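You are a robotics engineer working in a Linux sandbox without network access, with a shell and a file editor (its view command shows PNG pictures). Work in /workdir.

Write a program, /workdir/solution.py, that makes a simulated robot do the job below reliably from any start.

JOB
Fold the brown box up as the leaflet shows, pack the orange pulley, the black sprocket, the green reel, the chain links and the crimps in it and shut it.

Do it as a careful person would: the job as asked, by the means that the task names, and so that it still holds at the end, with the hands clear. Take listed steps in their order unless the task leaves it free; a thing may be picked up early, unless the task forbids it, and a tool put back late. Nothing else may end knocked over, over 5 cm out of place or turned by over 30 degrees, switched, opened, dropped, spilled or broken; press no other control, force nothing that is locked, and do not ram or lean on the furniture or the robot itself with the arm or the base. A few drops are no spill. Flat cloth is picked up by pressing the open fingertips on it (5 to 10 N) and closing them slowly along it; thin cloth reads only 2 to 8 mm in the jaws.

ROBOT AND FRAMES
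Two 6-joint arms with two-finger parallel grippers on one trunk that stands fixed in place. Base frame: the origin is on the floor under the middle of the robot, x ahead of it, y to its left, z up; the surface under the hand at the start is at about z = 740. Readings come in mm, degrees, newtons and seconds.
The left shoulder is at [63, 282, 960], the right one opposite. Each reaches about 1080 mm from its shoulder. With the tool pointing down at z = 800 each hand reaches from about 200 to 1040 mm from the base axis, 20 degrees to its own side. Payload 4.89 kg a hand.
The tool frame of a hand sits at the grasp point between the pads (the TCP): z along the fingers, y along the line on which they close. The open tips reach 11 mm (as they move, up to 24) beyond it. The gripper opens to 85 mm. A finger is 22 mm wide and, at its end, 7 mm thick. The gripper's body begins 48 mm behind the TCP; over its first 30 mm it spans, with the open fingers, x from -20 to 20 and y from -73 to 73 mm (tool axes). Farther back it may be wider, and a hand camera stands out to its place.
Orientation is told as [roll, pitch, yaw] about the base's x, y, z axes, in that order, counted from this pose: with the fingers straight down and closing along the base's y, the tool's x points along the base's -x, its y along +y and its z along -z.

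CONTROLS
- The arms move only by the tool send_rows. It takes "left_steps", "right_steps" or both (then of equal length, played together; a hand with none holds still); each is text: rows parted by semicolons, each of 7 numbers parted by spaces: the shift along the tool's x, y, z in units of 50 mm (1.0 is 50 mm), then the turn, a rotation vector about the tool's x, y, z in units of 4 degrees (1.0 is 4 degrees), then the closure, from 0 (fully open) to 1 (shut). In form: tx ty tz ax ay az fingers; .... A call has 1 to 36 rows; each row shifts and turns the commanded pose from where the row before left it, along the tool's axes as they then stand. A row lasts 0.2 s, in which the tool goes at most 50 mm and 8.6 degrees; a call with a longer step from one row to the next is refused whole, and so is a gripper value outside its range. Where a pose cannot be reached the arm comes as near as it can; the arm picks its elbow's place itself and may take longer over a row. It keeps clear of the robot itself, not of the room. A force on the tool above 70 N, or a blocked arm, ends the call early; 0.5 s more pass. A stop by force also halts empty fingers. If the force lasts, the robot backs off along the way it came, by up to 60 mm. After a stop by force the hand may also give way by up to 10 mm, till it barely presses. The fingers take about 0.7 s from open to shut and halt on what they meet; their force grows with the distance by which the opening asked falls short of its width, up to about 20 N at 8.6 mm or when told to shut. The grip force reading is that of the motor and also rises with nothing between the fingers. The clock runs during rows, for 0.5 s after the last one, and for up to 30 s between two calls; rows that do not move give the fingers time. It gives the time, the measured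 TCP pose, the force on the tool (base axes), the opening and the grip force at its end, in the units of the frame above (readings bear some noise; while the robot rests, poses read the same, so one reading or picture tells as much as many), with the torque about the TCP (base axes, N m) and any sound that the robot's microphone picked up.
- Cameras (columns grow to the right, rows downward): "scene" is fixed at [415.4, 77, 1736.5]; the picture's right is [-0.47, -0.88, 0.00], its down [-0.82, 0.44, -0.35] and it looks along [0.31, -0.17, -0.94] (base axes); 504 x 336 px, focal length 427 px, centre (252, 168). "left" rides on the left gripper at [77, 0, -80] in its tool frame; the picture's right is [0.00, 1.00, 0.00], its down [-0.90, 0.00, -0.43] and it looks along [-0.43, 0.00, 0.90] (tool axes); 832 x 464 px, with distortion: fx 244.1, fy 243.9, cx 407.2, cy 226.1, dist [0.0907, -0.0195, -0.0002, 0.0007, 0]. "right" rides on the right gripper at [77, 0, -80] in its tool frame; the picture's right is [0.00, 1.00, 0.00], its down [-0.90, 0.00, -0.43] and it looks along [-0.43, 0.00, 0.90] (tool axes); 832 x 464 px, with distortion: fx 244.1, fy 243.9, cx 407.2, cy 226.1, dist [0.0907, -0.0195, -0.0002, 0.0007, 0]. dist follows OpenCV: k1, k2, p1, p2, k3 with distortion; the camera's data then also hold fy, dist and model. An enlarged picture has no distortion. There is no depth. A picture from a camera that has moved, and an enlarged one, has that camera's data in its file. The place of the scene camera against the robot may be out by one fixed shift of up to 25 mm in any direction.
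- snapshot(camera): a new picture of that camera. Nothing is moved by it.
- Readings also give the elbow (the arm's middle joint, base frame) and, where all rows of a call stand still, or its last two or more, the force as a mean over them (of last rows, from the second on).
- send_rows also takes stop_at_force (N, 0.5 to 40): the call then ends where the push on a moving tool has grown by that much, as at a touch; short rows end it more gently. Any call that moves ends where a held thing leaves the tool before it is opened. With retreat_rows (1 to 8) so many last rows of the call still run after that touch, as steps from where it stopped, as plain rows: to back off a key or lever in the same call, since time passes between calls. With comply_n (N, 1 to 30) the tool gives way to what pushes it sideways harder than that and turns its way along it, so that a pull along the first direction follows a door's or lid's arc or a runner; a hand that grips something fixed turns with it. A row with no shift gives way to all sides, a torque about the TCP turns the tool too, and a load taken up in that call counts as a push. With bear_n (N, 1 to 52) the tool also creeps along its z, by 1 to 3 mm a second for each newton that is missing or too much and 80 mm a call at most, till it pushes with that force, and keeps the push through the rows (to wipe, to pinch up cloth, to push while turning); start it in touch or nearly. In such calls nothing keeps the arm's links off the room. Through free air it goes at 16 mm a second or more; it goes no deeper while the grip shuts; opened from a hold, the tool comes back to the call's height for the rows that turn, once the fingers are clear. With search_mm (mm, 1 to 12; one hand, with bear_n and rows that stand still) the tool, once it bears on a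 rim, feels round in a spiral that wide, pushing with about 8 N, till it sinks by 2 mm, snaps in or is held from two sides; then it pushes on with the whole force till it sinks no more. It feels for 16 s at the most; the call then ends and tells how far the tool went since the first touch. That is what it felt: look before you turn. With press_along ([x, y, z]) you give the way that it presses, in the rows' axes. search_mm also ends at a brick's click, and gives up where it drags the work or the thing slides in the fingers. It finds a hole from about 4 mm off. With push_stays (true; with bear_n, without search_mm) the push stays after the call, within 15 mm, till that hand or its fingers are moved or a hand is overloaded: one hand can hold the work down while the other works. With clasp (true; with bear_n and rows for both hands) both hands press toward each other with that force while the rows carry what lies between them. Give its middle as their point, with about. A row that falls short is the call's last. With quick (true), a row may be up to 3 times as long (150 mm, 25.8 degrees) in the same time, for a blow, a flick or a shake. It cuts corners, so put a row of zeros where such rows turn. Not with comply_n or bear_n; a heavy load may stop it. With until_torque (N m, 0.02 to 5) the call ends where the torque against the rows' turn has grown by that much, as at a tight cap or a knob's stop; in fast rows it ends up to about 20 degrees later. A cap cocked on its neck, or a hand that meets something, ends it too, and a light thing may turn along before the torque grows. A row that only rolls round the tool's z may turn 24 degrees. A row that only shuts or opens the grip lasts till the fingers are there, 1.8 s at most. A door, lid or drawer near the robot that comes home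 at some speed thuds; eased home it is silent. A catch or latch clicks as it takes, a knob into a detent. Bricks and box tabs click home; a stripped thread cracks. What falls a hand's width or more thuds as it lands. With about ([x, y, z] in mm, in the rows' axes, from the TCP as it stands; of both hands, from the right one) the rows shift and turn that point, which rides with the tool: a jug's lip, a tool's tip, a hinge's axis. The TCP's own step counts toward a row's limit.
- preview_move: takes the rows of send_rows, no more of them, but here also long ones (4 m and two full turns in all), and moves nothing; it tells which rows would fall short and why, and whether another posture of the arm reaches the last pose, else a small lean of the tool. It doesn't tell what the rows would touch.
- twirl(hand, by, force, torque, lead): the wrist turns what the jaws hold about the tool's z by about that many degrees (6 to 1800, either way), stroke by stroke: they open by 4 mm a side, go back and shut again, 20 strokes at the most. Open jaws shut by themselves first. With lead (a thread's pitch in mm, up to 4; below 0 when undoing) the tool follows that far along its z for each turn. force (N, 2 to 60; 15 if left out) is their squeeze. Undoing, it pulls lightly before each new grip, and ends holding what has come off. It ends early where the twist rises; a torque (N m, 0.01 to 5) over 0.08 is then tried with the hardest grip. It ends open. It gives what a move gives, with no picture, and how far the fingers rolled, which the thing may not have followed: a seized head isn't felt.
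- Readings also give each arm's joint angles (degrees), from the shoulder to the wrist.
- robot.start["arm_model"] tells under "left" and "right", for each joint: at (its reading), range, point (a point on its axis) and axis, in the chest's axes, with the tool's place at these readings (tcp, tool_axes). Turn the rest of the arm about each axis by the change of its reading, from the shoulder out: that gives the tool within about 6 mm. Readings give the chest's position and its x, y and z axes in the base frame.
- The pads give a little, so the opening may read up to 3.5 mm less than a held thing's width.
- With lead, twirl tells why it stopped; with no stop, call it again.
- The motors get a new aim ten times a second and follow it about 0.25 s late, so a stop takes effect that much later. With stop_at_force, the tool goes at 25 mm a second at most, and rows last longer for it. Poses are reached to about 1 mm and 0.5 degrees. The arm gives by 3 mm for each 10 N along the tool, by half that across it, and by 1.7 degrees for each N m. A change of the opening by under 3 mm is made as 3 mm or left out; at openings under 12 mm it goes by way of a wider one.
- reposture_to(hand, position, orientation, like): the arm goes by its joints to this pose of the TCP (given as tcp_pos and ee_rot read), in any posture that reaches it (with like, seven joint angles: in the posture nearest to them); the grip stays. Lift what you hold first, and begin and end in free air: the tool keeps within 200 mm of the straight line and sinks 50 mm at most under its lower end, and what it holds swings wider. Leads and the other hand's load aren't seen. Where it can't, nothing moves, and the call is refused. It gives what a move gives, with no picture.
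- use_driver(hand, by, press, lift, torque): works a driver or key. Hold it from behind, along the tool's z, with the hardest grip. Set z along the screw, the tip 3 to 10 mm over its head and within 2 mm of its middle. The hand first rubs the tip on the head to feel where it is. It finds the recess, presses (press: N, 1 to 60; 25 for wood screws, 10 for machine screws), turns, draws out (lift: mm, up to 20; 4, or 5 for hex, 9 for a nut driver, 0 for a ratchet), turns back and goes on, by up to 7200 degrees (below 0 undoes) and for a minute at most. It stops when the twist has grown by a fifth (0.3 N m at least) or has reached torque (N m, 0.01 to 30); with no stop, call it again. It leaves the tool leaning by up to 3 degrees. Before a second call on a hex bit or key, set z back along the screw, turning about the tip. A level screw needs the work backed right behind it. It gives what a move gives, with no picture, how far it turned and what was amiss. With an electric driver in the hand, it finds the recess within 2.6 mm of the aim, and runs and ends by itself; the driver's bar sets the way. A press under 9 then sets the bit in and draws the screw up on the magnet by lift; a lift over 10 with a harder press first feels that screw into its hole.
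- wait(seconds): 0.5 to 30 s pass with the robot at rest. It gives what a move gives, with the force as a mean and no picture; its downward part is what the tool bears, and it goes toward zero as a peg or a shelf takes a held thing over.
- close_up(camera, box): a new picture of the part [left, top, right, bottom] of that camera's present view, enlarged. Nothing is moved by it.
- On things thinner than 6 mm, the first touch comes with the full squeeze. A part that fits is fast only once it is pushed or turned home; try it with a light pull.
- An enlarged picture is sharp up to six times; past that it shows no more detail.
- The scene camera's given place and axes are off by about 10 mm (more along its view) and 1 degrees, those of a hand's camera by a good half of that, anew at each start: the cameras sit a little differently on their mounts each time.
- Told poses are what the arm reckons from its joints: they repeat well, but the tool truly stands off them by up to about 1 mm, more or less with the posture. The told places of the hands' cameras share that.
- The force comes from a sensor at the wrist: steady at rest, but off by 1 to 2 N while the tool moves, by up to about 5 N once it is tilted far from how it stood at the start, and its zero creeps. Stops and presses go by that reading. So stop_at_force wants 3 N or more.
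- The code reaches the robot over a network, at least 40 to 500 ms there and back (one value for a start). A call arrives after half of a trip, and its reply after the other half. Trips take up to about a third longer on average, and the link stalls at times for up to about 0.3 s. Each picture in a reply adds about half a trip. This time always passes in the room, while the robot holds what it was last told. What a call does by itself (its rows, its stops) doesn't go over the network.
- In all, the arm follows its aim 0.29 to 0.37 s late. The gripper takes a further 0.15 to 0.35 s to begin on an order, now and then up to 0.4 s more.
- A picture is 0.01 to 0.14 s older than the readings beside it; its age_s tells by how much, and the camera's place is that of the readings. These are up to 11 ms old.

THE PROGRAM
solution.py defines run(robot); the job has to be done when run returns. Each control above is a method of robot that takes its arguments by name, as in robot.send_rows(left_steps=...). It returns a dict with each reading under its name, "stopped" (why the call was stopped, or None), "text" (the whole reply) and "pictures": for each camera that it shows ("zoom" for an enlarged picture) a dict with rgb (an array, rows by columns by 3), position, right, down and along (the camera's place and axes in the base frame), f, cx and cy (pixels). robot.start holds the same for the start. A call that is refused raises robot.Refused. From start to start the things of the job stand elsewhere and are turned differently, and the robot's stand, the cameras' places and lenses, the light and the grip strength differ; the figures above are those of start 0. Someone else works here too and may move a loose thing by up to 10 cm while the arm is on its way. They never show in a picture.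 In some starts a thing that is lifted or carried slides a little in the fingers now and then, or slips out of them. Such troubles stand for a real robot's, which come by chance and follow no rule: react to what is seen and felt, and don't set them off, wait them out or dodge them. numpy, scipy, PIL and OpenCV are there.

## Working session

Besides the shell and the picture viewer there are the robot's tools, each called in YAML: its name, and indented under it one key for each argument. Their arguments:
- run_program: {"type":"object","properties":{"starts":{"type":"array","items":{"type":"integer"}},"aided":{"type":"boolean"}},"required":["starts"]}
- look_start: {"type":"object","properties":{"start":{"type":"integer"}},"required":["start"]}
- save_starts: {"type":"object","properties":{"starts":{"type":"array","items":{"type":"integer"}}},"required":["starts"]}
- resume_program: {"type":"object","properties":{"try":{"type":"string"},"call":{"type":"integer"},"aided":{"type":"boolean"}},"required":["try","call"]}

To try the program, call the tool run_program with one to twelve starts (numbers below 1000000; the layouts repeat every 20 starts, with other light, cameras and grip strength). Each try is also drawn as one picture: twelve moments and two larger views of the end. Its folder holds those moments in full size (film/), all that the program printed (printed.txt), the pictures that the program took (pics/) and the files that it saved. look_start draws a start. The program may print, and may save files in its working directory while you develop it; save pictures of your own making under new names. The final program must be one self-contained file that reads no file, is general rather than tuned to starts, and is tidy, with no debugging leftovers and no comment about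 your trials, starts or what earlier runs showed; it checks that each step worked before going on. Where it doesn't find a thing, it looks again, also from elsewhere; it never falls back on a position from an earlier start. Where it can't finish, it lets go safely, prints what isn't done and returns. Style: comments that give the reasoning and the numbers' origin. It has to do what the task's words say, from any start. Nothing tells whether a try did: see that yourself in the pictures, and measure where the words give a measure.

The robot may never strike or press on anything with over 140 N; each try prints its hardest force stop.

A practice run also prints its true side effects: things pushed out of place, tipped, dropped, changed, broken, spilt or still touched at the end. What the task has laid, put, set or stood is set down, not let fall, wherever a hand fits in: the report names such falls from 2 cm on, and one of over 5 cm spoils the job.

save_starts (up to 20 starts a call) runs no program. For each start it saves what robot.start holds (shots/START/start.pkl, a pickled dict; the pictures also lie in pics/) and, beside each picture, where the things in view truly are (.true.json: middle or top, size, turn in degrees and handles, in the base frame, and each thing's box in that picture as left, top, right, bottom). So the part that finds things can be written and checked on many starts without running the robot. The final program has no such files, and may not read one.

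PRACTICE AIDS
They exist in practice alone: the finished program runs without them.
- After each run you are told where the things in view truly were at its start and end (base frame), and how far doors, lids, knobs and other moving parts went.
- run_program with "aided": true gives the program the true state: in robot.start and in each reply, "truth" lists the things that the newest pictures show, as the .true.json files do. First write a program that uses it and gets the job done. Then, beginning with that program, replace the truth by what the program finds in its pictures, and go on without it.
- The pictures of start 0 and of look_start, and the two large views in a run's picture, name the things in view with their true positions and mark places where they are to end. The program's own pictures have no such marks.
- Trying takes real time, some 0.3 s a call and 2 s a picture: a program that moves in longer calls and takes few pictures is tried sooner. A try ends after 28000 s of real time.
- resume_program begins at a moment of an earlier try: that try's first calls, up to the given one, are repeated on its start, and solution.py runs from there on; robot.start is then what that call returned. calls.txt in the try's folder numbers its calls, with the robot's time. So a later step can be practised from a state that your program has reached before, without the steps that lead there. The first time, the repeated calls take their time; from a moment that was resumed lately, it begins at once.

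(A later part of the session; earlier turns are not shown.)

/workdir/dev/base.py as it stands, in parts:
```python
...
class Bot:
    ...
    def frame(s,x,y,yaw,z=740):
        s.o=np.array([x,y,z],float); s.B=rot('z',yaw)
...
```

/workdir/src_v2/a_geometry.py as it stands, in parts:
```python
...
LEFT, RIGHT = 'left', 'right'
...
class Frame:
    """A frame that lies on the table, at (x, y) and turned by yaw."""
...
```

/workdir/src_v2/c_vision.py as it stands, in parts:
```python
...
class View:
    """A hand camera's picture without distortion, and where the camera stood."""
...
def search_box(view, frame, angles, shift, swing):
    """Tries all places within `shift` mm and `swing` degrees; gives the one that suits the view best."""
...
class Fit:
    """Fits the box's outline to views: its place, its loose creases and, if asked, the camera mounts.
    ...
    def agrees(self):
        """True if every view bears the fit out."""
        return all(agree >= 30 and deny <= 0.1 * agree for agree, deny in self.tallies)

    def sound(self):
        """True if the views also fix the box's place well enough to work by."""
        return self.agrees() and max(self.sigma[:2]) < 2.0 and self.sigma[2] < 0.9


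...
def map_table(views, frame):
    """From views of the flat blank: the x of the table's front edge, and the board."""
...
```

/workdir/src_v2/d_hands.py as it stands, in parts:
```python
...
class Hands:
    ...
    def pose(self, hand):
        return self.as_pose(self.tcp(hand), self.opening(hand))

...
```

run_program:
  starts: [200,201,202,203,204,205,206,207,208,209]
  aided: false

```text
start 200: the program ran to its end; ended at 938 s after 357 calls; force stops 0; side effects: none; picture: runs/073_start200/film.png
truly, at the start (base frame, mm): brown box middle [753.0, -186.0, 741.0], turned 174.0 degrees; orange pulley middle [665.0, 170.0, 758.0], turned -90.0 degrees; brown box inside top [752.0, -187.0, 743.0], turned 174.0 degrees; black sprocket middle [705.0, 90.0, 758.0], turned -90.0 degrees; green reel middle [750.0, 170.0, 759.0], turned -90.0 degrees; chain links middle [795.0, 90.0, 759.0], turned -90.0 degrees; crimps middle [840.0, 170.0, 759.0], turned -90.0 degrees; brown box right side middle [640.0, -173.0, 741.0], turned to 0.0 degrees (shut 90.0, open 0.0); brown box back wall middle [741.0, -291.0, 741.0], turned to -0.0 degrees (shut 90.0, open 0.0); brown box right back ear middle [629.0, -278.0, 741.0], turned to 0.0 degrees (shut 90.0, open 0.0); brown box front wall middle [764.0, -80.0, 741.0], turned to -0.0 degrees (shut 90.0, open 0.0); brown box right front ear middle [652.0, -67.0, 741.0], turned to -0.0 degrees (shut 90.0, open 0.0); brown box left side middle [865.0, -198.0, 741.0], turned to 0.0 degrees (shut 90.0, open 0.0); box leaflet middle [966.0, -164.0, 885.0], turned -90.0 degrees; brown box wall top middle [767.0, -53.0, 741.0], turned to -0.0 degrees (shut 90.0, open 0.0); brown box left back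 ear middle [854.0, -302.0, 741.0], turned to 0.0 degrees (shut 90.0, open 0.0)
truly, at the end (base frame, mm): brown box lid middle [634.0, -103.0, 786.0], turned to 92.1 degrees (shut 90.0, open 0.0); brown box wall top middle [635.0, -20.0, 790.0], turned to 80.5 degrees (shut 90.0, open 0.0); brown box right lid wing middle [549.0, -100.0, 768.0], turned to 87.8 degrees (shut 90.0, open 0.0); brown box right side middle [545.0, -98.0, 766.0], turned to 89.6 degrees (shut 90.0, open 0.0); brown box inner wall middle [635.0, -24.0, 767.0], turned to 98.6 degrees (shut 90.0, open 0.0); brown box lid flap middle [635.0, -27.0, 763.0], turned to 88.2 degrees (shut 90.0, open 0.0); brown box front wall middle [635.0, -17.0, 766.0], turned to 89.5 degrees (shut 90.0, open 0.0); brown box right back ear middle [571.0, -175.0, 766.0], turned to 92.5 degrees (shut 90.0, open 0.0); brown box back wall middle [634.0, -180.0, 766.0], turned to 90.4 degrees (shut 90.0, open 0.0); brown box left side middle [723.0, -99.0, 766.0], turned to 89.6 degrees (shut 90.0, open 0.0); goods board middle [750.0, 130.0, 745.0], turned -90.0 degrees; box leaflet middle [966.0, -164.0, 885.0], turned -90.0 degrees
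truly, parts that move: brown box right side turns from 90 (shut) to 0 (open) degrees: 0 at the start, -0.1 to 139.2 on the way, 89.6 at the end; brown box back wall turns from 90 (shut) to 0 (open) degrees: -0 at the start, -0.1 to 90.4 on the way, 90.4 at the end; brown box right back ear turns from 90 (shut) to 0 (open) degrees: 0 at the start, -9.7 to 172 on the way, 92.5 at the end; brown box front wall turns from 90 (shut) to 0 (open) degrees: -0 at the start, -0 to 90.3 on the way, 89.5 at the end; brown box right front ear turns from 90 (shut) to 0 (open) degrees: -0 at the start, -9.8 to 163.5 on the way, 89.6 at the end; brown box left side turns from 90 (shut) to 0 (open) degrees: 0 at the start, 0 to 139.2 on the way, 89.6 at the end; brown box wall top turns from 90 (shut) to 0 (open) degrees: -0 at the start, -0 to 97.4 on the way, 80.5 at the end; brown box left back ear turns from 90 (shut) to 0 (open) degrees: 0 at the start, -9.8 to 172 on the way, 93.2 at the end
The box is folded, packed and shut.

start 201: the program ran to its end; ended at 931 s after 364 calls; force stops 0; side effects: none; picture: runs/073_start201/film.png
truly, at the start (base frame, mm): brown box middle [740.0, -181.0, 741.0], turned 167.0 degrees; orange pulley middle [665.0, 170.0, 758.0], turned -90.0 degrees; brown box inside top [740.0, -182.0, 743.0], turned 167.0 degrees; black sprocket middle [705.0, 90.0, 758.0], turned -90.0 degrees; green reel middle [750.0, 170.0, 759.0], turned -90.0 degrees; chain links middle [795.0, 90.0, 759.0], turned -90.0 degrees; crimps middle [840.0, 170.0, 759.0], turned -90.0 degrees; brown box right side middle [630.0, -155.0, 741.0], turned to 0.0 degrees (shut 90.0, open 0.0); brown box right back ear middle [606.0, -258.0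, 741.0], turned to 0.0 degrees (shut 90.0, open 0.0); brown box right front ear middle [655.0, -51.0, 741.0], turned to -0.0 degrees (shut 90.0, open 0.0); duster middle [824.0, 429.0, 760.0], its own corners [[754.0, 343.0, 741.0], [852.0, 386.0, 741.0], [919.0, 548.0, 758.0], [801.0, 362.0, 798.0]], 27% lying open; brown box right lid wing middle [592.0, -361.0, 741.0], turned to 0.0 degrees (shut 90.0, open 0.0); brown box back wall middle [716.0, -284.0, 741.0], turned to -0.0 degrees (shut 90.0, open 0.0); brown box front wall middle [764.0, -78.0, 741.0], turned to -0.0 degrees (shut 90.0, open 0.0); brown box wall top middle [771.0, -51.0, 741.0], turned to -0.0 degrees (shut 90.0, open 0.0); brown box lid middle [693.0, -382.0, 741.0], turned to 0.0 degrees (shut 90.0, open 0.0)
truly, at the end (base frame, mm): brown box lid middle [635.0, -105.0, 786.0], turned to 92.0 degrees (shut 90.0, open 0.0); brown box wall top middle [637.0, -22.0, 790.0], turned to 80.8 degrees (shut 90.0, open 0.0); brown box right lid wing middle [550.0, -100.0, 768.0], turned to 87.8 degrees (shut 90.0, open 0.0); brown box right side middle [546.0, -98.0, 766.0], turned to 89.5 degrees (shut 90.0, open 0.0); brown box inner wall middle [637.0, -26.0, 767.0], turned to 98.3 degrees (shut 90.0, open 0.0); brown box lid flap middle [637.0, -29.0, 763.0], turned to 88.4 degrees (shut 90.0, open 0.0); brown box front wall middle [637.0, -18.0, 766.0], turned to 89.5 degrees (shut 90.0, open 0.0); brown box right back ear middle [570.0, -175.0, 766.0], turned to 92.2 degrees (shut 90.0, open 0.0); brown box back wall middle [632.0, -182.0, 766.0], turned to 90.5 degrees (shut 90.0, open 0.0); brown box left side middle [724.0, -103.0, 766.0], turned to 89.6 degrees (shut 90.0, open 0.0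); goods board middle [750.0, 130.0, 745.0], turned -90.0 degrees; box leaflet middle [971.0, -152.0, 885.0], turned -90.0 degrees
truly, parts that move: brown box right side turns from 90 (shut) to 0 (open) degrees: 0 at the start, -0.3 to 137.5 on the way, 89.5 at the end; brown box right back ear turns from 90 (shut) to 0 (open) degrees: 0 at the start, -6.2 to 172 on the way, 92.2 at the end; brown box right front ear turns from 90 (shut) to 0 (open) degrees: -0 at the start, -6.2 to 164.1 on the way, 89.6 at the end; brown box right lid wing turns from 90 (shut) to 0 (open) degrees: 0 at the start, -3.4 to 112.4 on the way, 87.8 at the end; brown box back wall turns from 90 (shut) to 0 (open) degrees: -0 at the start, -0.1 to 90.5 on the way, 90.5 at the end; brown box front wall turns from 90 (shut) to 0 (open) degrees: -0 at the start, -0 to 89.9 on the way, 89.5 at the end; brown box wall top turns from 90 (shut) to 0 (open) degrees: -0 at the start, -0 to 97.5 on the way, 80.8 at the end; brown box lid turns from 90 (shut) to 0 (open) degrees: 0 at the start, -2.3 to 92 on the way, 92 at the end
The box is folded, packed and shut.

start 202: the program ran to its end; ended at 971 s after 356 calls; force stops 0; side effects: none; picture: runs/073_start202/film.png
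truly, at the start (base frame, mm): brown box middle [828.0, -193.0, 741.0], turned -176.0 degrees; orange pulley middle [765.0, 170.0, 758.0], turned -90.0 degrees; brown box inside top [828.0, -194.0, 743.0], turned -176.0 degrees; black sprocket middle [805.0, 90.0, 758.0], turned -90.0 degrees; green reel middle [850.0, 170.0, 759.0], turned -90.0 degrees; chain links middle [895.0, 90.0, 759.0], turned -90.0 degrees; crimps middle [940.0, 170.0, 759.0], turned -90.0 degrees; brown box right side middle [715.0, -201.0, 741.0], turned to 0.0 degrees (shut 90.0, open 0.0); brown box right front ear middle [707.0, -94.0, 741.0], turned to -0.0 degrees (shut 90.0, open 0.0); brown box right back ear middle [723.0, -306.0, 741.0], turned to 0.0 degrees (shut 90.0, open 0.0); brown box right lid wing middle [742.0, -409.0, 741.0], turned to 0.0 degrees (shut 90.0, open 0.0); brown box front wall middle [820.0, -87.0, 741.0], turned to -0.0 degrees (shut 90.0, open 0.0); brown box back wall middle [836.0, -298.0, 741.0], turned to -0.0 degrees (shut 90.0, open 0.0); brown box wall top middle [817.0, -60.0, 741.0], turned to -0.0 degrees (shut 90.0, open 0.0); brown box inner wall middle [815.0, -33.0, 741.0], turned to 0.0 degrees (shut 90.0, open 0.0); goods board middle [850.0, 130.0, 745.0], turned -90.0 degrees
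truly, at the end (base frame, mm): brown box lid middle [737.0, -105.0, 786.0], turned to 91.9 degrees (shut 90.0, open 0.0); brown box wall top middle [734.0, -22.0, 790.0], turned to 80.9 degrees (shut 90.0, open 0.0); brown box right lid wing middle [651.0, -105.0, 768.0], turned to 87.8 degrees (shut 90.0, open 0.0); brown box right side middle [647.0, -103.0, 766.0], turned to 89.6 degrees (shut 90.0, open 0.0); brown box inner wall middle [734.0, -25.0, 767.0], turned to 98.1 degrees (shut 90.0, open 0.0); brown box lid flap middle [734.0, -29.0, 763.0], turned to 88.5 degrees (shut 90.0, open 0.0); brown box front wall middle [734.0, -18.0, 766.0], turned to 89.5 degrees (shut 90.0, open 0.0); brown box right back ear middle [677.0, -179.0, 766.0], turned to 93.3 degrees (shut 90.0, open 0.0); brown box back wall middle [739.0, -181.0, 766.0], turned to 90.6 degrees (shut 90.0, open 0.0); brown box left side middle [825.0, -97.0, 766.0], turned to 89.6 degrees (shut 90.0, open 0.0); goods board middle [850.0, 130.0, 745.0], turned -90.0 degrees; box leaflet middle [1075.0, -184.0, 885.0], turned -89.0 degrees
truly, parts that move: brown box right side turns from 90 (shut) to 0 (open) degrees: 0 at the start, -0.2 to 137.9 on the way, 89.6 at the end; brown box right front ear turns from 90 (shut) to 0 (open) degrees: -0 at the start, -7 to 165.2 on the way, 89.6 at the end; brown box right back ear turns from 90 (shut) to 0 (open) degrees: 0 at the start, -7 to 172 on the way, 93.3 at the end; brown box right lid wing turns from 90 (shut) to 0 (open) degrees: 0 at the start, 0 to 112.4 on the way, 87.8 at the end; brown box front wall turns from 90 (shut) to 0 (open) degrees: -0 at the start, -0 to 90.4 on the way, 89.5 at the end; brown box back wall turns from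 90 (shut) to 0 (open) degrees: -0 at the start, -0.1 to 90.6 on the way, 90.6 at the end; brown box wall top turns from 90 (shut) to 0 (open) degrees: -0 at the start, -0 to 97.3 on the way, 80.9 at the end; brown box inner wall turns from 90 (shut) to 0 (open) degrees: 0 at the start, 0 to 109.5 on the way, 98.1 at the end
The box is folded, packed and shut.

start 203: the program ran to its end; ended at 949 s after 362 calls; force stops 0; side effects: none; picture: runs/073_start203/film.png
truly, at the start (base frame, mm): brown box middle [745.0, -199.0, 741.0], turned -180.0 degrees; orange pulley middle [665.0, 170.0, 758.0], turned -90.0 degrees; brown box inside top [745.0, -200.0, 743.0], turned -180.0 degrees; black sprocket middle [705.0, 90.0, 758.0], turned -90.0 degrees; green reel middle [750.0, 170.0, 759.0], turned -90.0 degrees; chain links middle [795.0, 90.0, 759.0], turned -90.0 degrees; crimps middle [840.0, 170.0, 759.0], turned -90.0 degrees; brown box right back ear middle [632.0, -304.0, 741.0], turned to 0.0 degrees (shut 90.0, open 0.0); brown box right side middle [632.0, -199.0, 741.0], turned to 0.0 degrees (shut 90.0, open 0.0); goods board middle [750.0, 130.0, 745.0], turned -90.0 degrees; brown box back wall middle [745.0, -305.0, 741.0], turned to -0.0 degrees (shut 90.0, open 0.0); brown box right lid wing middle [643.0, -408.0, 741.0], turned to 0.0 degrees (shut 90.0, open 0.0); brown box lid middle [745.0, -405.0, 741.0], turned to 0.0 degrees (shut 90.0, open 0.0); brown box right front ear middle [631.0, -92.0, 741.0], turned to -0.0 degrees (shut 90.0, open 0.0); duster middle [824.0, 429.0, 760.0], its own corners [[754.0, 343.0, 741.0], [852.0, 386.0, 741.0], [919.0, 548.0, 758.0], [801.0, 362.0, 798.0]], 27% lying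 open; brown box front wall middle [745.0, -93.0, 741.0], turned to -0.0 degrees (shut 90.0, open 0.0)
truly, at the end (base frame, mm): brown box lid middle [636.0, -104.0, 786.0], turned to 91.9 degrees (shut 90.0, open 0.0); brown box wall top middle [633.0, -21.0, 790.0], turned to 80.5 degrees (shut 90.0, open 0.0); brown box right lid wing middle [551.0, -105.0, 768.0], turned to 87.8 degrees (shut 90.0, open 0.0); brown box right side middle [546.0, -103.0, 766.0], turned to 89.6 degrees (shut 90.0, open 0.0); brown box inner wall middle [633.0, -25.0, 767.0], turned to 98.5 degrees (shut 90.0, open 0.0); brown box lid flap middle [633.0, -28.0, 763.0], turned to 88.4 degrees (shut 90.0, open 0.0); brown box front wall middle [632.0, -18.0, 766.0], turned to 89.5 degrees (shut 90.0, open 0.0); brown box right back ear middle [576.0, -179.0, 766.0], turned to 92.9 degrees (shut 90.0, open 0.0); brown box back wall middle [639.0, -181.0, 766.0], turned to 90.6 degrees (shut 90.0, open 0.0); brown box left side middle [725.0, -96.0, 766.0], turned to 89.6 degrees (shut 90.0, open 0.0); goods board middle [750.0, 130.0, 745.0], turned -90.0 degrees; box leaflet middle [972.0, -122.0, 885.0], turned -88.0 degrees
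truly, parts that move: brown box right back ear turns from 90 (shut) to 0 (open) degrees: 0 at the start, -9.1 to 172 on the way, 92.9 at the end; brown box right side turns from 90 (shut) to 0 (open) degrees: 0 at the start, -0.3 to 138.9 on the way, 89.6 at the end; brown box back wall turns from 90 (shut) to 0 (open) degrees: -0 at the start, -0.1 to 90.6 on the way, 90.6 at the end; brown box right lid wing turns from 90 (shut) to 0 (open) degrees: 0 at the start, 0 to 112.9 on the way, 87.8 at the end; brown box lid turns from 90 (shut) to 0 (open) degrees: 0 at the start, -2.9 to 91.9 on the way, 91.9 at the end; brown box right front ear turns from 90 (shut) to 0 (open) degrees: -0 at the start, -9.1 to 164.7 on the way, 89.6 at the end; brown box front wall turns from 90 (shut) to 0 (open) degrees: -0 at the start, -0 to 90.7 on the way, 89.5 at the end; brown box left back ear turns from 90 (shut) to 0 (open) degrees: 0 at the start, -11.7 to 172 on the way, 93.4 at the end
The box is folded, packed and shut.

start 204: the program ran to its end; ended at 899 s after 359 calls; force stops 0; side effects: none; picture: runs/073_start204/film.png
truly, at the start (base frame, mm): brown box middle [738.0, -177.0, 741.0], turned 171.0 degrees; orange pulley middle [665.0, 170.0, 758.0], turned -90.0 degrees; brown box inside top [738.0, -179.0, 743.0], turned 171.0 degrees; black sprocket middle [705.0, 90.0, 758.0], turned -90.0 degrees; green reel middle [750.0, 170.0, 759.0], turned -90.0 degrees; chain links middle [795.0, 90.0, 759.0], turned -90.0 degrees; crimps middle [840.0, 170.0, 759.0], turned -90.0 degrees; brown box back wall middle [721.0, -281.0, 741.0], turned to -0.0 degrees (shut 90.0, open 0.0); brown box right back ear middle [610.0, -262.0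, 741.0], turned to 0.0 degrees (shut 90.0, open 0.0); brown box lid middle [705.0, -380.0, 741.0], turned to 0.0 degrees (shut 90.0, open 0.0); brown box right lid wing middle [603.0, -367.0, 741.0], turned to 0.0 degrees (shut 90.0, open 0.0); brown box right side middle [626.0, -159.0, 741.0], turned to 0.0 degrees (shut 90.0, open 0.0); brown box left back ear middle [832.0, -299.0, 741.0], turned to 0.0 degrees (shut 90.0, open 0.0); brown box left lid wing middle [806.0, -400.0, 741.0], turned to 0.0 degrees (shut 90.0, open 0.0); brown box lid flap middle [689.0, -475.0, 741.0], turned to 0.0 degrees (shut 90.0, open 0.0); brown box left side middle [850.0, -195.0, 741.0], turned to 0.0 degrees (shut 90.0, open 0.0)
truly, at the end (base frame, mm): brown box lid middle [634.0, -104.0, 786.0], turned to 91.9 degrees (shut 90.0, open 0.0); brown box wall top middle [635.0, -21.0, 790.0], turned to 80.8 degrees (shut 90.0, open 0.0); brown box right lid wing middle [549.0, -100.0, 768.0], turned to 87.8 degrees (shut 90.0, open 0.0); brown box right side middle [545.0, -98.0, 766.0], turned to 89.5 degrees (shut 90.0, open 0.0); brown box inner wall middle [635.0, -24.0, 767.0], turned to 98.3 degrees (shut 90.0, open 0.0); brown box lid flap middle [635.0, -28.0, 763.0], turned to 88.4 degrees (shut 90.0, open 0.0); brown box front wall middle [635.0, -17.0, 766.0], turned to 89.5 degrees (shut 90.0, open 0.0); brown box right back ear middle [571.0, -175.0, 766.0], turned to 92.4 degrees (shut 90.0, open 0.0); brown box back wall middle [633.0, -180.0, 766.0], turned to 90.5 degrees (shut 90.0, open 0.0); brown box left side middle [723.0, -100.0, 766.0], turned to 89.5 degrees (shut 90.0, open 0.0); goods board middle [750.0, 130.0, 745.0], turned -90.0 degrees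; box leaflet middle [966.0, -173.0, 885.0], turned -92.0 degrees
truly, parts that move: brown box back wall turns from 90 (shut) to 0 (open) degrees: -0 at the start, -0.1 to 90.5 on the way, 90.5 at the end; brown box right back ear turns from 90 (shut) to 0 (open) degrees: 0 at the start, -9.2 to 172 on the way, 92.4 at the end; brown box lid turns from 90 (shut) to 0 (open) degrees: 0 at the start, -3.7 to 91.9 on the way, 91.9 at the end; brown box right lid wing turns from 90 (shut) to 0 (open) degrees: 0 at the start, -3.3 to 110.2 on the way, 87.8 at the end; brown box right side turns from 90 (shut) to 0 (open) degrees: 0 at the start, -0.2 to 138.9 on the way, 89.5 at the end; brown box left back ear turns from 90 (shut) to 0 (open) degrees: 0 at the start, -10.4 to 172 on the way, 92.6 at the end; brown box left lid wing turns from 90 (shut) to 0 (open) degrees: 0 at the start, 0 to 146.8 on the way, 87.8 at the end; brown box lid flap turns from 90 (shut) to 0 (open) degrees: 0 at the start, 0 to 143 on the way, 88.4 at the end
The box is folded, packed and shut.

start 205: the program ran to its end; ended at 896 s after 396 calls; force stops 0; side effects: none; picture: runs/073_start205/film.png
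truly, at the start (base frame, mm): brown box middle [719.0, -168.0, 741.0], turned 178.0 degrees; orange pulley middle [665.0, 170.0, 758.0], turned -90.0 degrees; brown box inside top [719.0, -170.0, 743.0], turned 178.0 degrees; black sprocket middle [705.0, 90.0, 758.0], turned -90.0 degrees; green reel middle [750.0, 170.0, 759.0], turned -90.0 degrees; chain links middle [795.0, 90.0, 759.0], turned -90.0 degrees; crimps middle [840.0, 170.0, 759.0], turned -90.0 degrees; brown box right back ear middle [602.0, -270.0, 741.0], turned to 0.0 degrees (shut 90.0, open 0.0); brown box right side middle [606.0, -164.0, 741.0], turned to 0.0 degrees (shut 90.0, open 0.0); brown box back wall middle [715.0, -274.0, 741.0], turned to -0.0 degrees (shut 90.0, open 0.0); brown box right lid wing middle [609.0, -374.0, 741.0], turned to 0.0 degrees (shut 90.0, open 0.0); brown box lid middle [712.0, -374.0, 741.0], turned to 0.0 degrees (shut 90.0, open 0.0); brown box right front ear middle [610.0, -57.0, 741.0], turned to -0.0 degrees (shut 90.0, open 0.0); brown box front wall middle [723.0, -63.0, 741.0], turned to -0.0 degrees (shut 90.0, open 0.0); brown box left back ear middle [828.0, -277.0, 741.0], turned to 0.0 degrees (shut 90.0, open 0.0); brown box left side middle [832.0, -172.0, 741.0], turned to 0.0 degrees (shut 90.0, open 0.0)
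truly, at the end (base frame, mm): brown box lid middle [637.0, -106.0, 786.0], turned to 92.2 degrees (shut 90.0, open 0.0); brown box wall top middle [637.0, -22.0, 790.0], turned to 80.8 degrees (shut 90.0, open 0.0); brown box right lid wing middle [552.0, -104.0, 768.0], turned to 87.8 degrees (shut 90.0, open 0.0); brown box right side middle [548.0, -101.0, 766.0], turned to 89.5 degrees (shut 90.0, open 0.0); brown box inner wall middle [637.0, -26.0, 767.0], turned to 98.2 degrees (shut 90.0, open 0.0); brown box lid flap middle [637.0, -30.0, 763.0], turned to 88.1 degrees (shut 90.0, open 0.0); brown box front wall middle [637.0, -19.0, 766.0], turned to 89.5 degrees (shut 90.0, open 0.0); brown box right back ear middle [575.0, -179.0, 766.0], turned to 91.5 degrees (shut 90.0, open 0.0); brown box back wall middle [637.0, -182.0, 766.0], turned to 90.3 degrees (shut 90.0, open 0.0); brown box left side middle [726.0, -101.0, 766.0], turned to 89.5 degrees (shut 90.0, open 0.0); goods board middle [750.0, 130.0, 745.0], turned -90.0 degrees; box leaflet middle [971.0, -199.0, 885.0], turned -88.0 degrees
truly, parts that move: brown box right back ear turns from 90 (shut) to 0 (open) degrees: 0 at the start, -10 to 172 on the way, 91.5 at the end; brown box right side turns from 90 (shut) to 0 (open) degrees: 0 at the start, -0.1 to 139.3 on the way, 89.5 at the end; brown box back wall turns from 90 (shut) to 0 (open) degrees: -0 at the start, -0.1 to 90.3 on the way, 90.3 at the end; brown box right lid wing turns from 90 (shut) to 0 (open) degrees: 0 at the start, 0 to 112.1 on the way, 87.8 at the end; brown box lid turns from 90 (shut) to 0 (open) degrees: 0 at the start, -3 to 92.2 on the way, 92.2 at the end; brown box right front ear turns from 90 (shut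) to 0 (open) degrees: -0 at the start, -10.1 to 165.2 on the way, 89.6 at the end; brown box front wall turns from 90 (shut) to 0 (open) degrees: -0 at the start, -0 to 90.6 on the way, 89.5 at the end; brown box left back ear turns from 90 (shut) to 0 (open) degrees: 0 at the start, -11.6 to 172 on the way, 92.2 at the end
The box is folded, packed and shut.

start 206: the program ran to its end; ended at 115 s after 65 calls; force stops 0; side effects: none; picture: runs/073_start206/film.png
truly, at the start (base frame, mm): brown box middle [738.0, -181.0, 741.0], turned 173.0 degrees; orange pulley middle [665.0, 170.0, 758.0], turned -90.0 degrees; brown box inside top [738.0, -182.0, 743.0], turned 173.0 degrees; black sprocket middle [705.0, 90.0, 758.0], turned -90.0 degrees; green reel middle [750.0, 170.0, 759.0], turned -90.0 degrees; chain links middle [795.0, 90.0, 759.0], turned -90.0 degrees; crimps middle [840.0, 170.0, 759.0], turned -90.0 degrees; brown box right side middle [626.0, -167.0, 741.0], turned to 0.0 degrees (shut 90.0, open 0.0); brown box right back ear middle [614.0, -272.0, 741.0], turned to 0.0 degrees (shut 90.0, open 0.0); brown box back wall middle [726.0, -286.0, 741.0], turned to -0.0 degrees (shut 90.0, open 0.0); brown box right front ear middle [639.0, -61.0, 741.0], turned to -0.0 degrees (shut 90.0, open 0.0); brown box front wall middle [751.0, -76.0, 741.0], turned to -0.0 degrees (shut 90.0, open 0.0); brown box right lid wing middle [611.0, -376.0, 741.0], turned to 0.0 degrees (shut 90.0, open 0.0); brown box wall top middle [754.0, -48.0, 741.0], turned to -0.0 degrees (shut 90.0, open 0.0); brown box lid middle [714.0, -385.0, 741.0], turned to 0.0 degrees (shut 90.0, open 0.0); brown box inner wall middle [757.0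, -22.0, 741.0], turned to 0.0 degrees (shut 90.0, open 0.0)
truly, at the end (base frame, mm): brown box middle [738.0, -181.0, 741.0], turned 173.0 degrees; brown box inside top [738.0, -182.0, 743.0], turned 173.0 degrees; black sprocket middle [705.0, 90.0, 758.0], turned -90.0 degrees; green reel middle [750.0, 170.0, 759.0], turned -90.0 degrees; chain links middle [795.0, 90.0, 759.0], turned -90.0 degrees; crimps middle [840.0, 170.0, 759.0], turned -90.0 degrees; brown box right lid wing middle [611.0, -376.0, 741.0], turned to 0.0 degrees (shut 90.0, open 0.0); goods board middle [750.0, 130.0, 745.0], turned -90.0 degrees; brown box lid middle [714.0, -385.0, 741.0], turned to 0.0 degrees (shut 90.0, open 0.0); brown box lid flap middle [702.0, -481.0, 741.0], turned to 0.0 degrees (shut 90.0, open 0.0); brown box right back ear middle [614.0, -272.0, 741.0], turned to 0.0 degrees (shut 90.0, open 0.0); brown box inner wall middle [757.0, -22.0, 741.0], turned to 0.0 degrees (shut 90.0, open 0.0); brown box right front ear middle [639.0, -61.0, 741.0], turned to -0.0 degrees (shut 90.0, open 0.0); brown box wall top middle [754.0, -48.0, 741.0], turned to -0.0 degrees (shut 90.0, open 0.0); brown box back wall middle [726.0, -286.0, 741.0], turned to -0.0 degrees (shut 90.0, open 0.0); brown box front wall middle [751.0, -76.0, 741.0], turned to -0.0 degrees (shut 90.0, open 0.0)
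truly, parts that move: brown box right side turns from 90 (shut) to 0 (open) degrees: 0 at the start, 0 to 0 on the way, 0 at the end; brown box right back ear turns from 90 (shut) to 0 (open) degrees: 0 at the start, 0 to 0 on the way, 0 at the end; brown box back wall turns from 90 (shut) to 0 (open) degrees: -0 at the start, -0 to -0 on the way, -0 at the end; brown box right front ear turns from 90 (shut) to 0 (open) degrees: -0 at the start, -0 to -0 on the way, -0 at the end; brown box front wall turns from 90 (shut) to 0 (open) degrees: -0 at the start, -0 to -0 on the way, -0 at the end; brown box right lid wing turns from 90 (shut) to 0 (open) degrees: 0 at the start, 0 to 0 on the way, 0 at the end; brown box wall top turns from 90 (shut) to 0 (open) degrees: -0 at the start, -0 to -0 on the way, -0 at the end; brown box lid turns from 90 (shut) to 0 (open) degrees: 0 at the start, 0 to 0 on the way, 0 at the end
Stopped: the views of the table do not agree. Not done: survey, fold sides, fold back ears, fold front ears, fold front wall, fold lid flaps, raise back wall, pack, shut lid.

start 207: the program ran to its end; ended at 853 s after 354 calls; force stops 0; side effects: none; picture: runs/073_start207/film.png
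truly, at the start (base frame, mm): brown box middle [642.0, -109.0, 741.0], turned -178.0 degrees; orange pulley middle [565.0, 220.0, 758.0], turned -90.0 degrees; brown box inside top [642.0, -111.0, 743.0], turned -178.0 degrees; black sprocket middle [605.0, 140.0, 758.0], turned -90.0 degrees; green reel middle [650.0, 220.0, 759.0], turned -90.0 degrees; chain links middle [695.0, 140.0, 759.0], turned -90.0 degrees; crimps middle [740.0, 220.0, 759.0], turned -90.0 degrees; brown box back wall middle [646.0, -215.0, 741.0], turned to -0.0 degrees (shut 90.0, open 0.0); brown box right back ear middle [533.0, -219.0, 741.0], turned to 0.0 degrees (shut 90.0, open 0.0); brown box right side middle [529.0, -114.0, 741.0], turned to 0.0 degrees (shut 90.0, open 0.0); box leaflet middle [869.0, -88.0, 885.0], turned -90.0 degrees; duster middle [724.0, 479.0, 760.0], its own corners [[654.0, 393.0, 741.0], [752.0, 436.0, 741.0], [819.0, 598.0, 758.0], [701.0, 412.0, 798.0]], 27% lying open; brown box left back ear middle [759.0, -210.0, 741.0], turned to 0.0 degrees (shut 90.0, open 0.0); brown box lid middle [650.0, -315.0, 741.0], turned to 0.0 degrees (shut 90.0, open 0.0); brown box left side middle [755.0, -105.0, 741.0], turned to 0.0 degrees (shut 90.0, open 0.0); brown box front wall middle [638.0, -3.0, 741.0], turned to -0.0 degrees (shut 90.0, open 0.0)
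truly, at the end (base frame, mm): brown box middle [534.0, -51.0, 741.0], turned -178.0 degrees; brown box lid middle [534.0, -55.0, 786.0], turned to 92.1 degrees (shut 90.0, open 0.0); brown box wall top middle [531.0, 28.0, 790.0], turned to 80.4 degrees (shut 90.0, open 0.0); brown box right lid wing middle [449.0, -56.0, 768.0], turned to 87.8 degrees (shut 90.0, open 0.0); brown box right side middle [445.0, -54.0, 766.0], turned to 89.5 degrees (shut 90.0, open 0.0); brown box inner wall middle [532.0, 24.0, 767.0], turned to 98.7 degrees (shut 90.0, open 0.0); brown box lid flap middle [532.0, 21.0, 763.0], turned to 88.2 degrees (shut 90.0, open 0.0); brown box front wall middle [531.0, 31.0, 766.0], turned to 89.5 degrees (shut 90.0, open 0.0); brown box right back ear middle [474.0, -130.0, 766.0], turned to 91.6 degrees (shut 90.0, open 0.0); brown box back wall middle [537.0, -132.0, 766.0], turned to 90.4 degrees (shut 90.0, open 0.0); brown box left side middle [623.0, -48.0, 766.0], turned to 89.5 degrees (shut 90.0, open 0.0); goods board middle [650.0, 180.0, 745.0], turned -90.0 degrees; box leaflet middle [869.0, -88.0, 885.0], turned -90.0 degrees
truly, parts that move: brown box back wall turns from 90 (shut) to 0 (open) degrees: -0 at the start, -0.1 to 90.4 on the way, 90.4 at the end; brown box right back ear turns from 90 (shut) to 0 (open) degrees: 0 at the start, -9.4 to 172 on the way, 91.6 at the end; brown box right side turns from 90 (shut) to 0 (open) degrees: 0 at the start, -0.2 to 139 on the way, 89.5 at the end; brown box left back ear turns from 90 (shut) to 0 (open) degrees: 0 at the start, -11.1 to 172 on the way, 92.3 at the end; brown box lid turns from 90 (shut) to 0 (open) degrees: 0 at the start, -3.9 to 92.1 on the way, 92.1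 at the end; brown box left side turns from 90 (shut) to 0 (open) degrees: 0 at the start, 0 to 139.8 on the way, 89.5 at the end; brown box front wall turns from 90 (shut) to 0 (open) degrees: -0 at the start, -0 to 90.7 on the way, 89.5 at the end; brown box right lid wing turns from 90 (shut) to 0 (open) degrees: 0 at the start, 0 to 110.1 on the way, 87.8 at the end
The box is folded, packed and shut.

start 208: the program ran to its end; ended at 996 s after 369 calls; force stops 0; side effects: none; picture: runs/073_start208/film.png
truly, at the start (base frame, mm): brown box middle [671.0, -188.0, 741.0], turned 173.0 degrees; orange pulley middle [615.0, 170.0, 758.0], turned -90.0 degrees; brown box inside top [671.0, -190.0, 743.0], turned 173.0 degrees; black sprocket middle [655.0, 90.0, 758.0], turned -90.0 degrees; green reel middle [700.0, 170.0, 759.0], turned -90.0 degrees; chain links middle [745.0, 90.0, 759.0], turned -90.0 degrees; crimps middle [790.0, 170.0, 759.0], turned -90.0 degrees; brown box right back ear middle [546.0, -279.0, 741.0], turned to 0.0 degrees (shut 90.0, open 0.0); brown box back wall middle [658.0, -293.0, 741.0], turned to -0.0 degrees (shut 90.0, open 0.0); brown box right side middle [559.0, -175.0, 741.0], turned to 0.0 degrees (shut 90.0, open 0.0); brown box right lid wing middle [544.0, -384.0, 741.0], turned to 0.0 degrees (shut 90.0, open 0.0); brown box lid middle [646.0, -393.0, 741.0], turned to 0.0 degrees (shut 90.0, open 0.0); brown box left back ear middle [771.0, -306.0, 741.0], turned to 0.0 degrees (shut 90.0, open 0.0); brown box right front ear middle [572.0, -68.0, 741.0], turned to -0.0 degrees (shut 90.0, open 0.0); brown box left side middle [784.0, -202.0, 741.0], turned to 0.0 degrees (shut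 90.0, open 0.0); brown box front wall middle [684.0, -83.0, 741.0], turned to -0.0 degrees (shut 90.0, open 0.0)
truly, at the end (base frame, mm): brown box lid middle [586.0, -101.0, 786.0], turned to 91.9 degrees (shut 90.0, open 0.0); brown box wall top middle [585.0, -18.0, 790.0], turned to 80.4 degrees (shut 90.0, open 0.0); brown box right lid wing middle [500.0, -99.0, 768.0], turned to 87.8 degrees (shut 90.0, open 0.0); brown box right side middle [496.0, -97.0, 766.0], turned to 89.6 degrees (shut 90.0, open 0.0); brown box inner wall middle [585.0, -22.0, 767.0], turned to 98.6 degrees (shut 90.0, open 0.0); brown box lid flap middle [585.0, -25.0, 763.0], turned to 88.4 degrees (shut 90.0, open 0.0); brown box front wall middle [585.0, -15.0, 766.0], turned to 89.5 degrees (shut 90.0, open 0.0); brown box right back ear middle [523.0, -173.0, 766.0], turned to 93.4 degrees (shut 90.0, open 0.0); brown box back wall middle [586.0, -178.0, 766.0], turned to 90.6 degrees (shut 90.0, open 0.0); brown box left side middle [675.0, -96.0, 766.0], turned to 89.7 degrees (shut 90.0, open 0.0); goods board middle [700.0, 130.0, 745.0], turned -90.0 degrees; box leaflet middle [923.0, -188.0, 885.0], turned -92.0 degrees
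truly, parts that move: brown box right back ear turns from 90 (shut) to 0 (open) degrees: 0 at the start, -5.3 to 172 on the way, 93.4 at the end; brown box back wall turns from 90 (shut) to 0 (open) degrees: -0 at the start, -0.1 to 90.6 on the way, 90.6 at the end; brown box right side turns from 90 (shut) to 0 (open) degrees: 0 at the start, -0.2 to 137.1 on the way, 89.6 at the end; brown box right lid wing turns from 90 (shut) to 0 (open) degrees: 0 at the start, -4.1 to 111.4 on the way, 87.8 at the end; brown box lid turns from 90 (shut) to 0 (open) degrees: 0 at the start, -2.7 to 91.9 on the way, 91.9 at the end; brown box left back ear turns from 90 (shut) to 0 (open) degrees: 0 at the start, -9.4 to 172 on the way, 95.3 at the end; brown box right front ear turns from 90 (shut) to 0 (open) degrees: -0 at the start, -5.3 to 165.7 on the way, 89.6 at the end; brown box left side turns from 90 (shut) to 0 (open) degrees: 0 at the start, 0 to 139 on the way, 89.7 at the end
The box is folded, packed and shut.

start 209: the program ran to its end; ended at 1006 s after 400 calls; force stops 0; side effects: none; picture: runs/073_start209/film.png
truly, at the start (base frame, mm): brown box middle [647.0, -154.0, 741.0], turned 170.0 degrees; orange pulley middle [565.0, 220.0, 758.0], turned -90.0 degrees; brown box inside top [647.0, -156.0, 743.0], turned 170.0 degrees; black sprocket middle [605.0, 140.0, 758.0], turned -90.0 degrees; green reel middle [650.0, 220.0, 759.0], turned -90.0 degrees; chain links middle [695.0, 140.0, 759.0], turned -90.0 degrees; crimps middle [740.0, 220.0, 759.0], turned -90.0 degrees; brown box back wall middle [628.0, -259.0, 741.0], turned to -0.0 degrees (shut 90.0, open 0.0); goods board middle [650.0, 180.0, 745.0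], turned -90.0 degrees; brown box right side middle [536.0, -135.0, 741.0], turned to 0.0 degrees (shut 90.0, open 0.0); brown box right back ear middle [517.0, -238.0, 741.0], turned to 0.0 degrees (shut 90.0, open 0.0); box leaflet middle [876.0, -125.0, 885.0], turned -89.0 degrees; brown box left side middle [759.0, -174.0, 741.0], turned to 0.0 degrees (shut 90.0, open 0.0); brown box left back ear middle [740.0, -278.0, 741.0], turned to 0.0 degrees (shut 90.0, open 0.0); brown box lid middle [611.0, -358.0, 741.0], turned to 0.0 degrees (shut 90.0, open 0.0); brown box front wall middle [666.0, -50.0, 741.0], turned to -0.0 degrees (shut 90.0, open 0.0)
truly, at the end (base frame, mm): brown box lid middle [534.0, -55.0, 786.0], turned to 92.1 degrees (shut 90.0, open 0.0); brown box wall top middle [532.0, 28.0, 790.0], turned to 80.4 degrees (shut 90.0, open 0.0); brown box right lid wing middle [449.0, -55.0, 768.0], turned to 87.8 degrees (shut 90.0, open 0.0); brown box right side middle [445.0, -53.0, 766.0], turned to 89.6 degrees (shut 90.0, open 0.0); brown box inner wall middle [532.0, 24.0, 767.0], turned to 98.6 degrees (shut 90.0, open 0.0); brown box lid flap middle [532.0, 21.0, 763.0], turned to 88.2 degrees (shut 90.0, open 0.0); brown box front wall middle [532.0, 32.0, 766.0], turned to 89.5 degrees (shut 90.0, open 0.0); brown box right back ear middle [474.0, -129.0, 766.0], turned to 92.8 degrees (shut 90.0, open 0.0); brown box back wall middle [537.0, -132.0, 766.0], turned to 90.4 degrees (shut 90.0, open 0.0); brown box left side middle [623.0, -48.0, 766.0], turned to 89.6 degrees (shut 90.0, open 0.0); goods board middle [650.0, 180.0, 745.0], turned -90.0 degrees; box leaflet middle [876.0, -125.0, 885.0], turned -89.0 degrees
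truly, parts that move: brown box back wall turns from 90 (shut) to 0 (open) degrees: -0 at the start, -0.1 to 90.4 on the way, 90.4 at the end; brown box right side turns from 90 (shut) to 0 (open) degrees: 0 at the start, -0.2 to 139.4 on the way, 89.6 at the end; brown box right back ear turns from 90 (shut) to 0 (open) degrees: 0 at the start, -10.2 to 172 on the way, 92.8 at the end; brown box left side turns from 90 (shut) to 0 (open) degrees: 0 at the start, 0 to 139 on the way, 89.6 at the end; brown box left back ear turns from 90 (shut) to 0 (open) degrees: 0 at the start, -9.4 to 172 on the way, 93.4 at the end; brown box lid turns from 90 (shut) to 0 (open) degrees: 0 at the start, -1.2 to 92.1 on the way, 92.1 at the end; brown box front wall turns from 90 (shut) to 0 (open) degrees: -0 at the start, -0 to 90.6 on the way, 89.5 at the end; brown box left lid wing turns from 90 (shut) to 0 (open) degrees: 0 at the start, 0 to 145.4 on the way, 87.8 at the end
The box is folded, packed and shut.
```

```bash
cd /workdir; ls runs/073_start206 runs/073_start206/pics | head -90; head -30 runs/073_start206/calls.txt; ls dev
```

```text
runs/073_start206:
calls.txt
film
film.png
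pics
printed.txt
solution.py

runs/073_start206/pics:
000_left.json
000_left.png
000_right.json
000_right.png
000_scene.json
000_scene.png
003_right.json
003_right.png
006_right.json
006_right.png
008_right.json
008_right.png
011_right.json
011_right.png
013_right.json
013_right.png
017_left.json
017_left.png
020_left.json
020_left.png
022_left.json
022_left.png
025_left.json
025_left.png
030_right.json
030_right.png
033_right.json
033_right.png
035_right.json
035_right.png
038_right.json
038_right.png
040_right.json
040_right.png
044_left.json
044_left.png
047_left.json
047_left.png
049_left.json
049_left.png
052_left.json
052_left.png
057_right.json
057_right.png
060_right.json
060_right.png
062_right.json
062_right.png
065_right.json
065_right.png
067_right.json
067_right.png
071_left.json
071_left.png
074_left.json
074_left.png
076_left.json
076_left.png
079_left.json
079_left.png
1 1.7 s send_rows
2 3.4 s send_rows
3 3.5 s snapshot
4 6.5 s send_rows
5 6.6 s snapshot
6 9.8 s send_rows
7 9.9 s snapshot
8 13.3 s send_rows
9 13.4 s snapshot
10 16.8 s send_rows
11 16.9 s snapshot
12 20.1 s send_rows
13 23.4 s send_rows
14 23.5 s snapshot
15 26.5 s send_rows
16 26.6 s snapshot
17 29.6 s send_rows
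18 29.7 s snapshot
19 32.9 s send_rows
20 33.0 s snapshot
21 36.0 s send_rows
22 38.8 s send_rows
23 41.1 s send_rows
24 41.2 s snapshot
25 44.1 s send_rows
26 44.2 s snapshot
27 47.4 s send_rows
28 47.5 s snapshot
29 50.9 s send_rows
30 51.0 s snapshot
base.py
build.py
chk.py
dbg.py
dry.py
exp.py
exp018.py
exp050.py
exp051.py
fake.py
kin.py
last.sh
mk.sh
model.py
mont.py
pr.sh
prim.py
search.py
show.py
t1.py
t10.py
t11.py
t12.py
t13.py
t2.py
t3.py
t4.py
t5.py
t6.py
t7.py
t8.py
t9.py
tr.sh
vis.py
vt.py
```

```bash
cd /workdir && cat runs/073_start206/pics/003_right.json; cat > dev/t14.py <<'E'
"""replay the survey from a run's saved pictures"""
import sys,glob,json,numpy as np,cv2
from PIL import Image
s=''.join(open(f).read() for f in sorted(glob.glob('/workdir/src/*.py')))
exec(s)
def load(run):
    out=[]
    for f in sorted(glob.glob('/workdir/runs/%s/pics/*.json'%run)):
        n=f.split('/')[-1][:-5]
        if n.startswith('000') or 'true' in n: continue
        d=json.load(open(f)); d['rgb']=np.array(Image.open(f[:-5]+'.png').convert('RGB'))
        out.append((n,n.split('_')[1],d))
    return out
if __name__=='__main__':
  for run in sys.argv[1:]:
    P=load(run)
    views=[View(h,d,np.zeros(6)) for n,h,d in P[:9]]
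    x,y=640,-230
    fit=Fit([views[0]],search_box(views[0],Frame(x+60,y+60,0),{},220,45),{},{},{RIGHT:np.zeros(6)})
    print(run,'first',fit.agrees(),fit.frame.pose.round(1),fit.tallies)
    fit=Fit(views,fit.frame,{},{},{LEFT:np.zeros(6),RIGHT:np.zeros(6)})
    print(' all',fit.sound(),fit.frame.pose.round(1),fit.tallies,fit.sigma[:3].round(2))
    e,b=map_table(views,fit.frame)
    print(' edge',e,b and b.frame.pose.round(1))
E
python3 dev/t14.py 073_start206 073_start200
```

```text
{"position": [562.7, -229.8, 1119.8], "right": [-0.0001, 1.0, -0.0018], "down": [0.9026, 0.0009, 0.4304], "along": [0.4304, -0.0015, -0.9026], "f": 244.1, "cx": 407.2, "cy": 226.1, "fy": 243.9, "dist": [0.0907, -0.0195, -0.0002, 0.0007, 0], "model": "radial", "age_s": 0.043}073_start206 first True [ 749.7 -177.1   -7.1] [(264, 0)]
 all False [ 738.6 -181.    -6.8] [(263, 0), (270, 0), (219, 0), (180, 0), (198, 0), (109, 45), (54, 140), (68, 3), (63, 93)] [0.18 0.19 0.08]
 edge 531.0 [750. 129.   0.]
073_start200 first True [ 741.5 -183.1   -5.9] [(249, 0)]
 all True [ 752.2 -184.4   -6.1] [(248, 0), (253, 0), (201, 0), (157, 0), (178, 0), (265, 0), (241, 0), (189, 0), (215, 0)] [0.15 0.19 0.07]
 edge 531.0 [750. 129.   0.]
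```

```bash
cd /workdir && cat > dev/t15.py <<'E'
import sys; sys.path.insert(0,'/workdir/dev')
from t14 import *
P=load(sys.argv[1]); ims=[]
for i in map(int,sys.argv[2:]):
    n,h,d=P[i]; v=View(h,d,np.zeros(6))
    a=np.clip(v.rgb,0,255).astype(np.uint8)
    m=np.zeros_like(a); m[v.card]=(255,160,0); m[v.table]=(0,160,0); m[v.backdrop&~v.table]=(90,90,200)
    ims.append(np.hstack([a,m]))
    red, warm = (np.log(v.smooth[..., 0] / v.smooth[..., k]) for k in (1, 2))
    print(n,'offset',(red-v.red)[0,0].round(3),(warm-v.warm)[0,0].round(3), ((red < -0.04) & (warm > red + 0.03) & (v.light > 50)).sum())
Image.fromarray(np.vstack(ims)).save('/workdir/pics/m.png')
E
python3 dev/t15.py 073_start206 0 5 6
```

```text
003_right offset -0.13 0.02 84808
017_left offset -0.063 0.147 89021
020_left offset -0.057 0.144 43652
```

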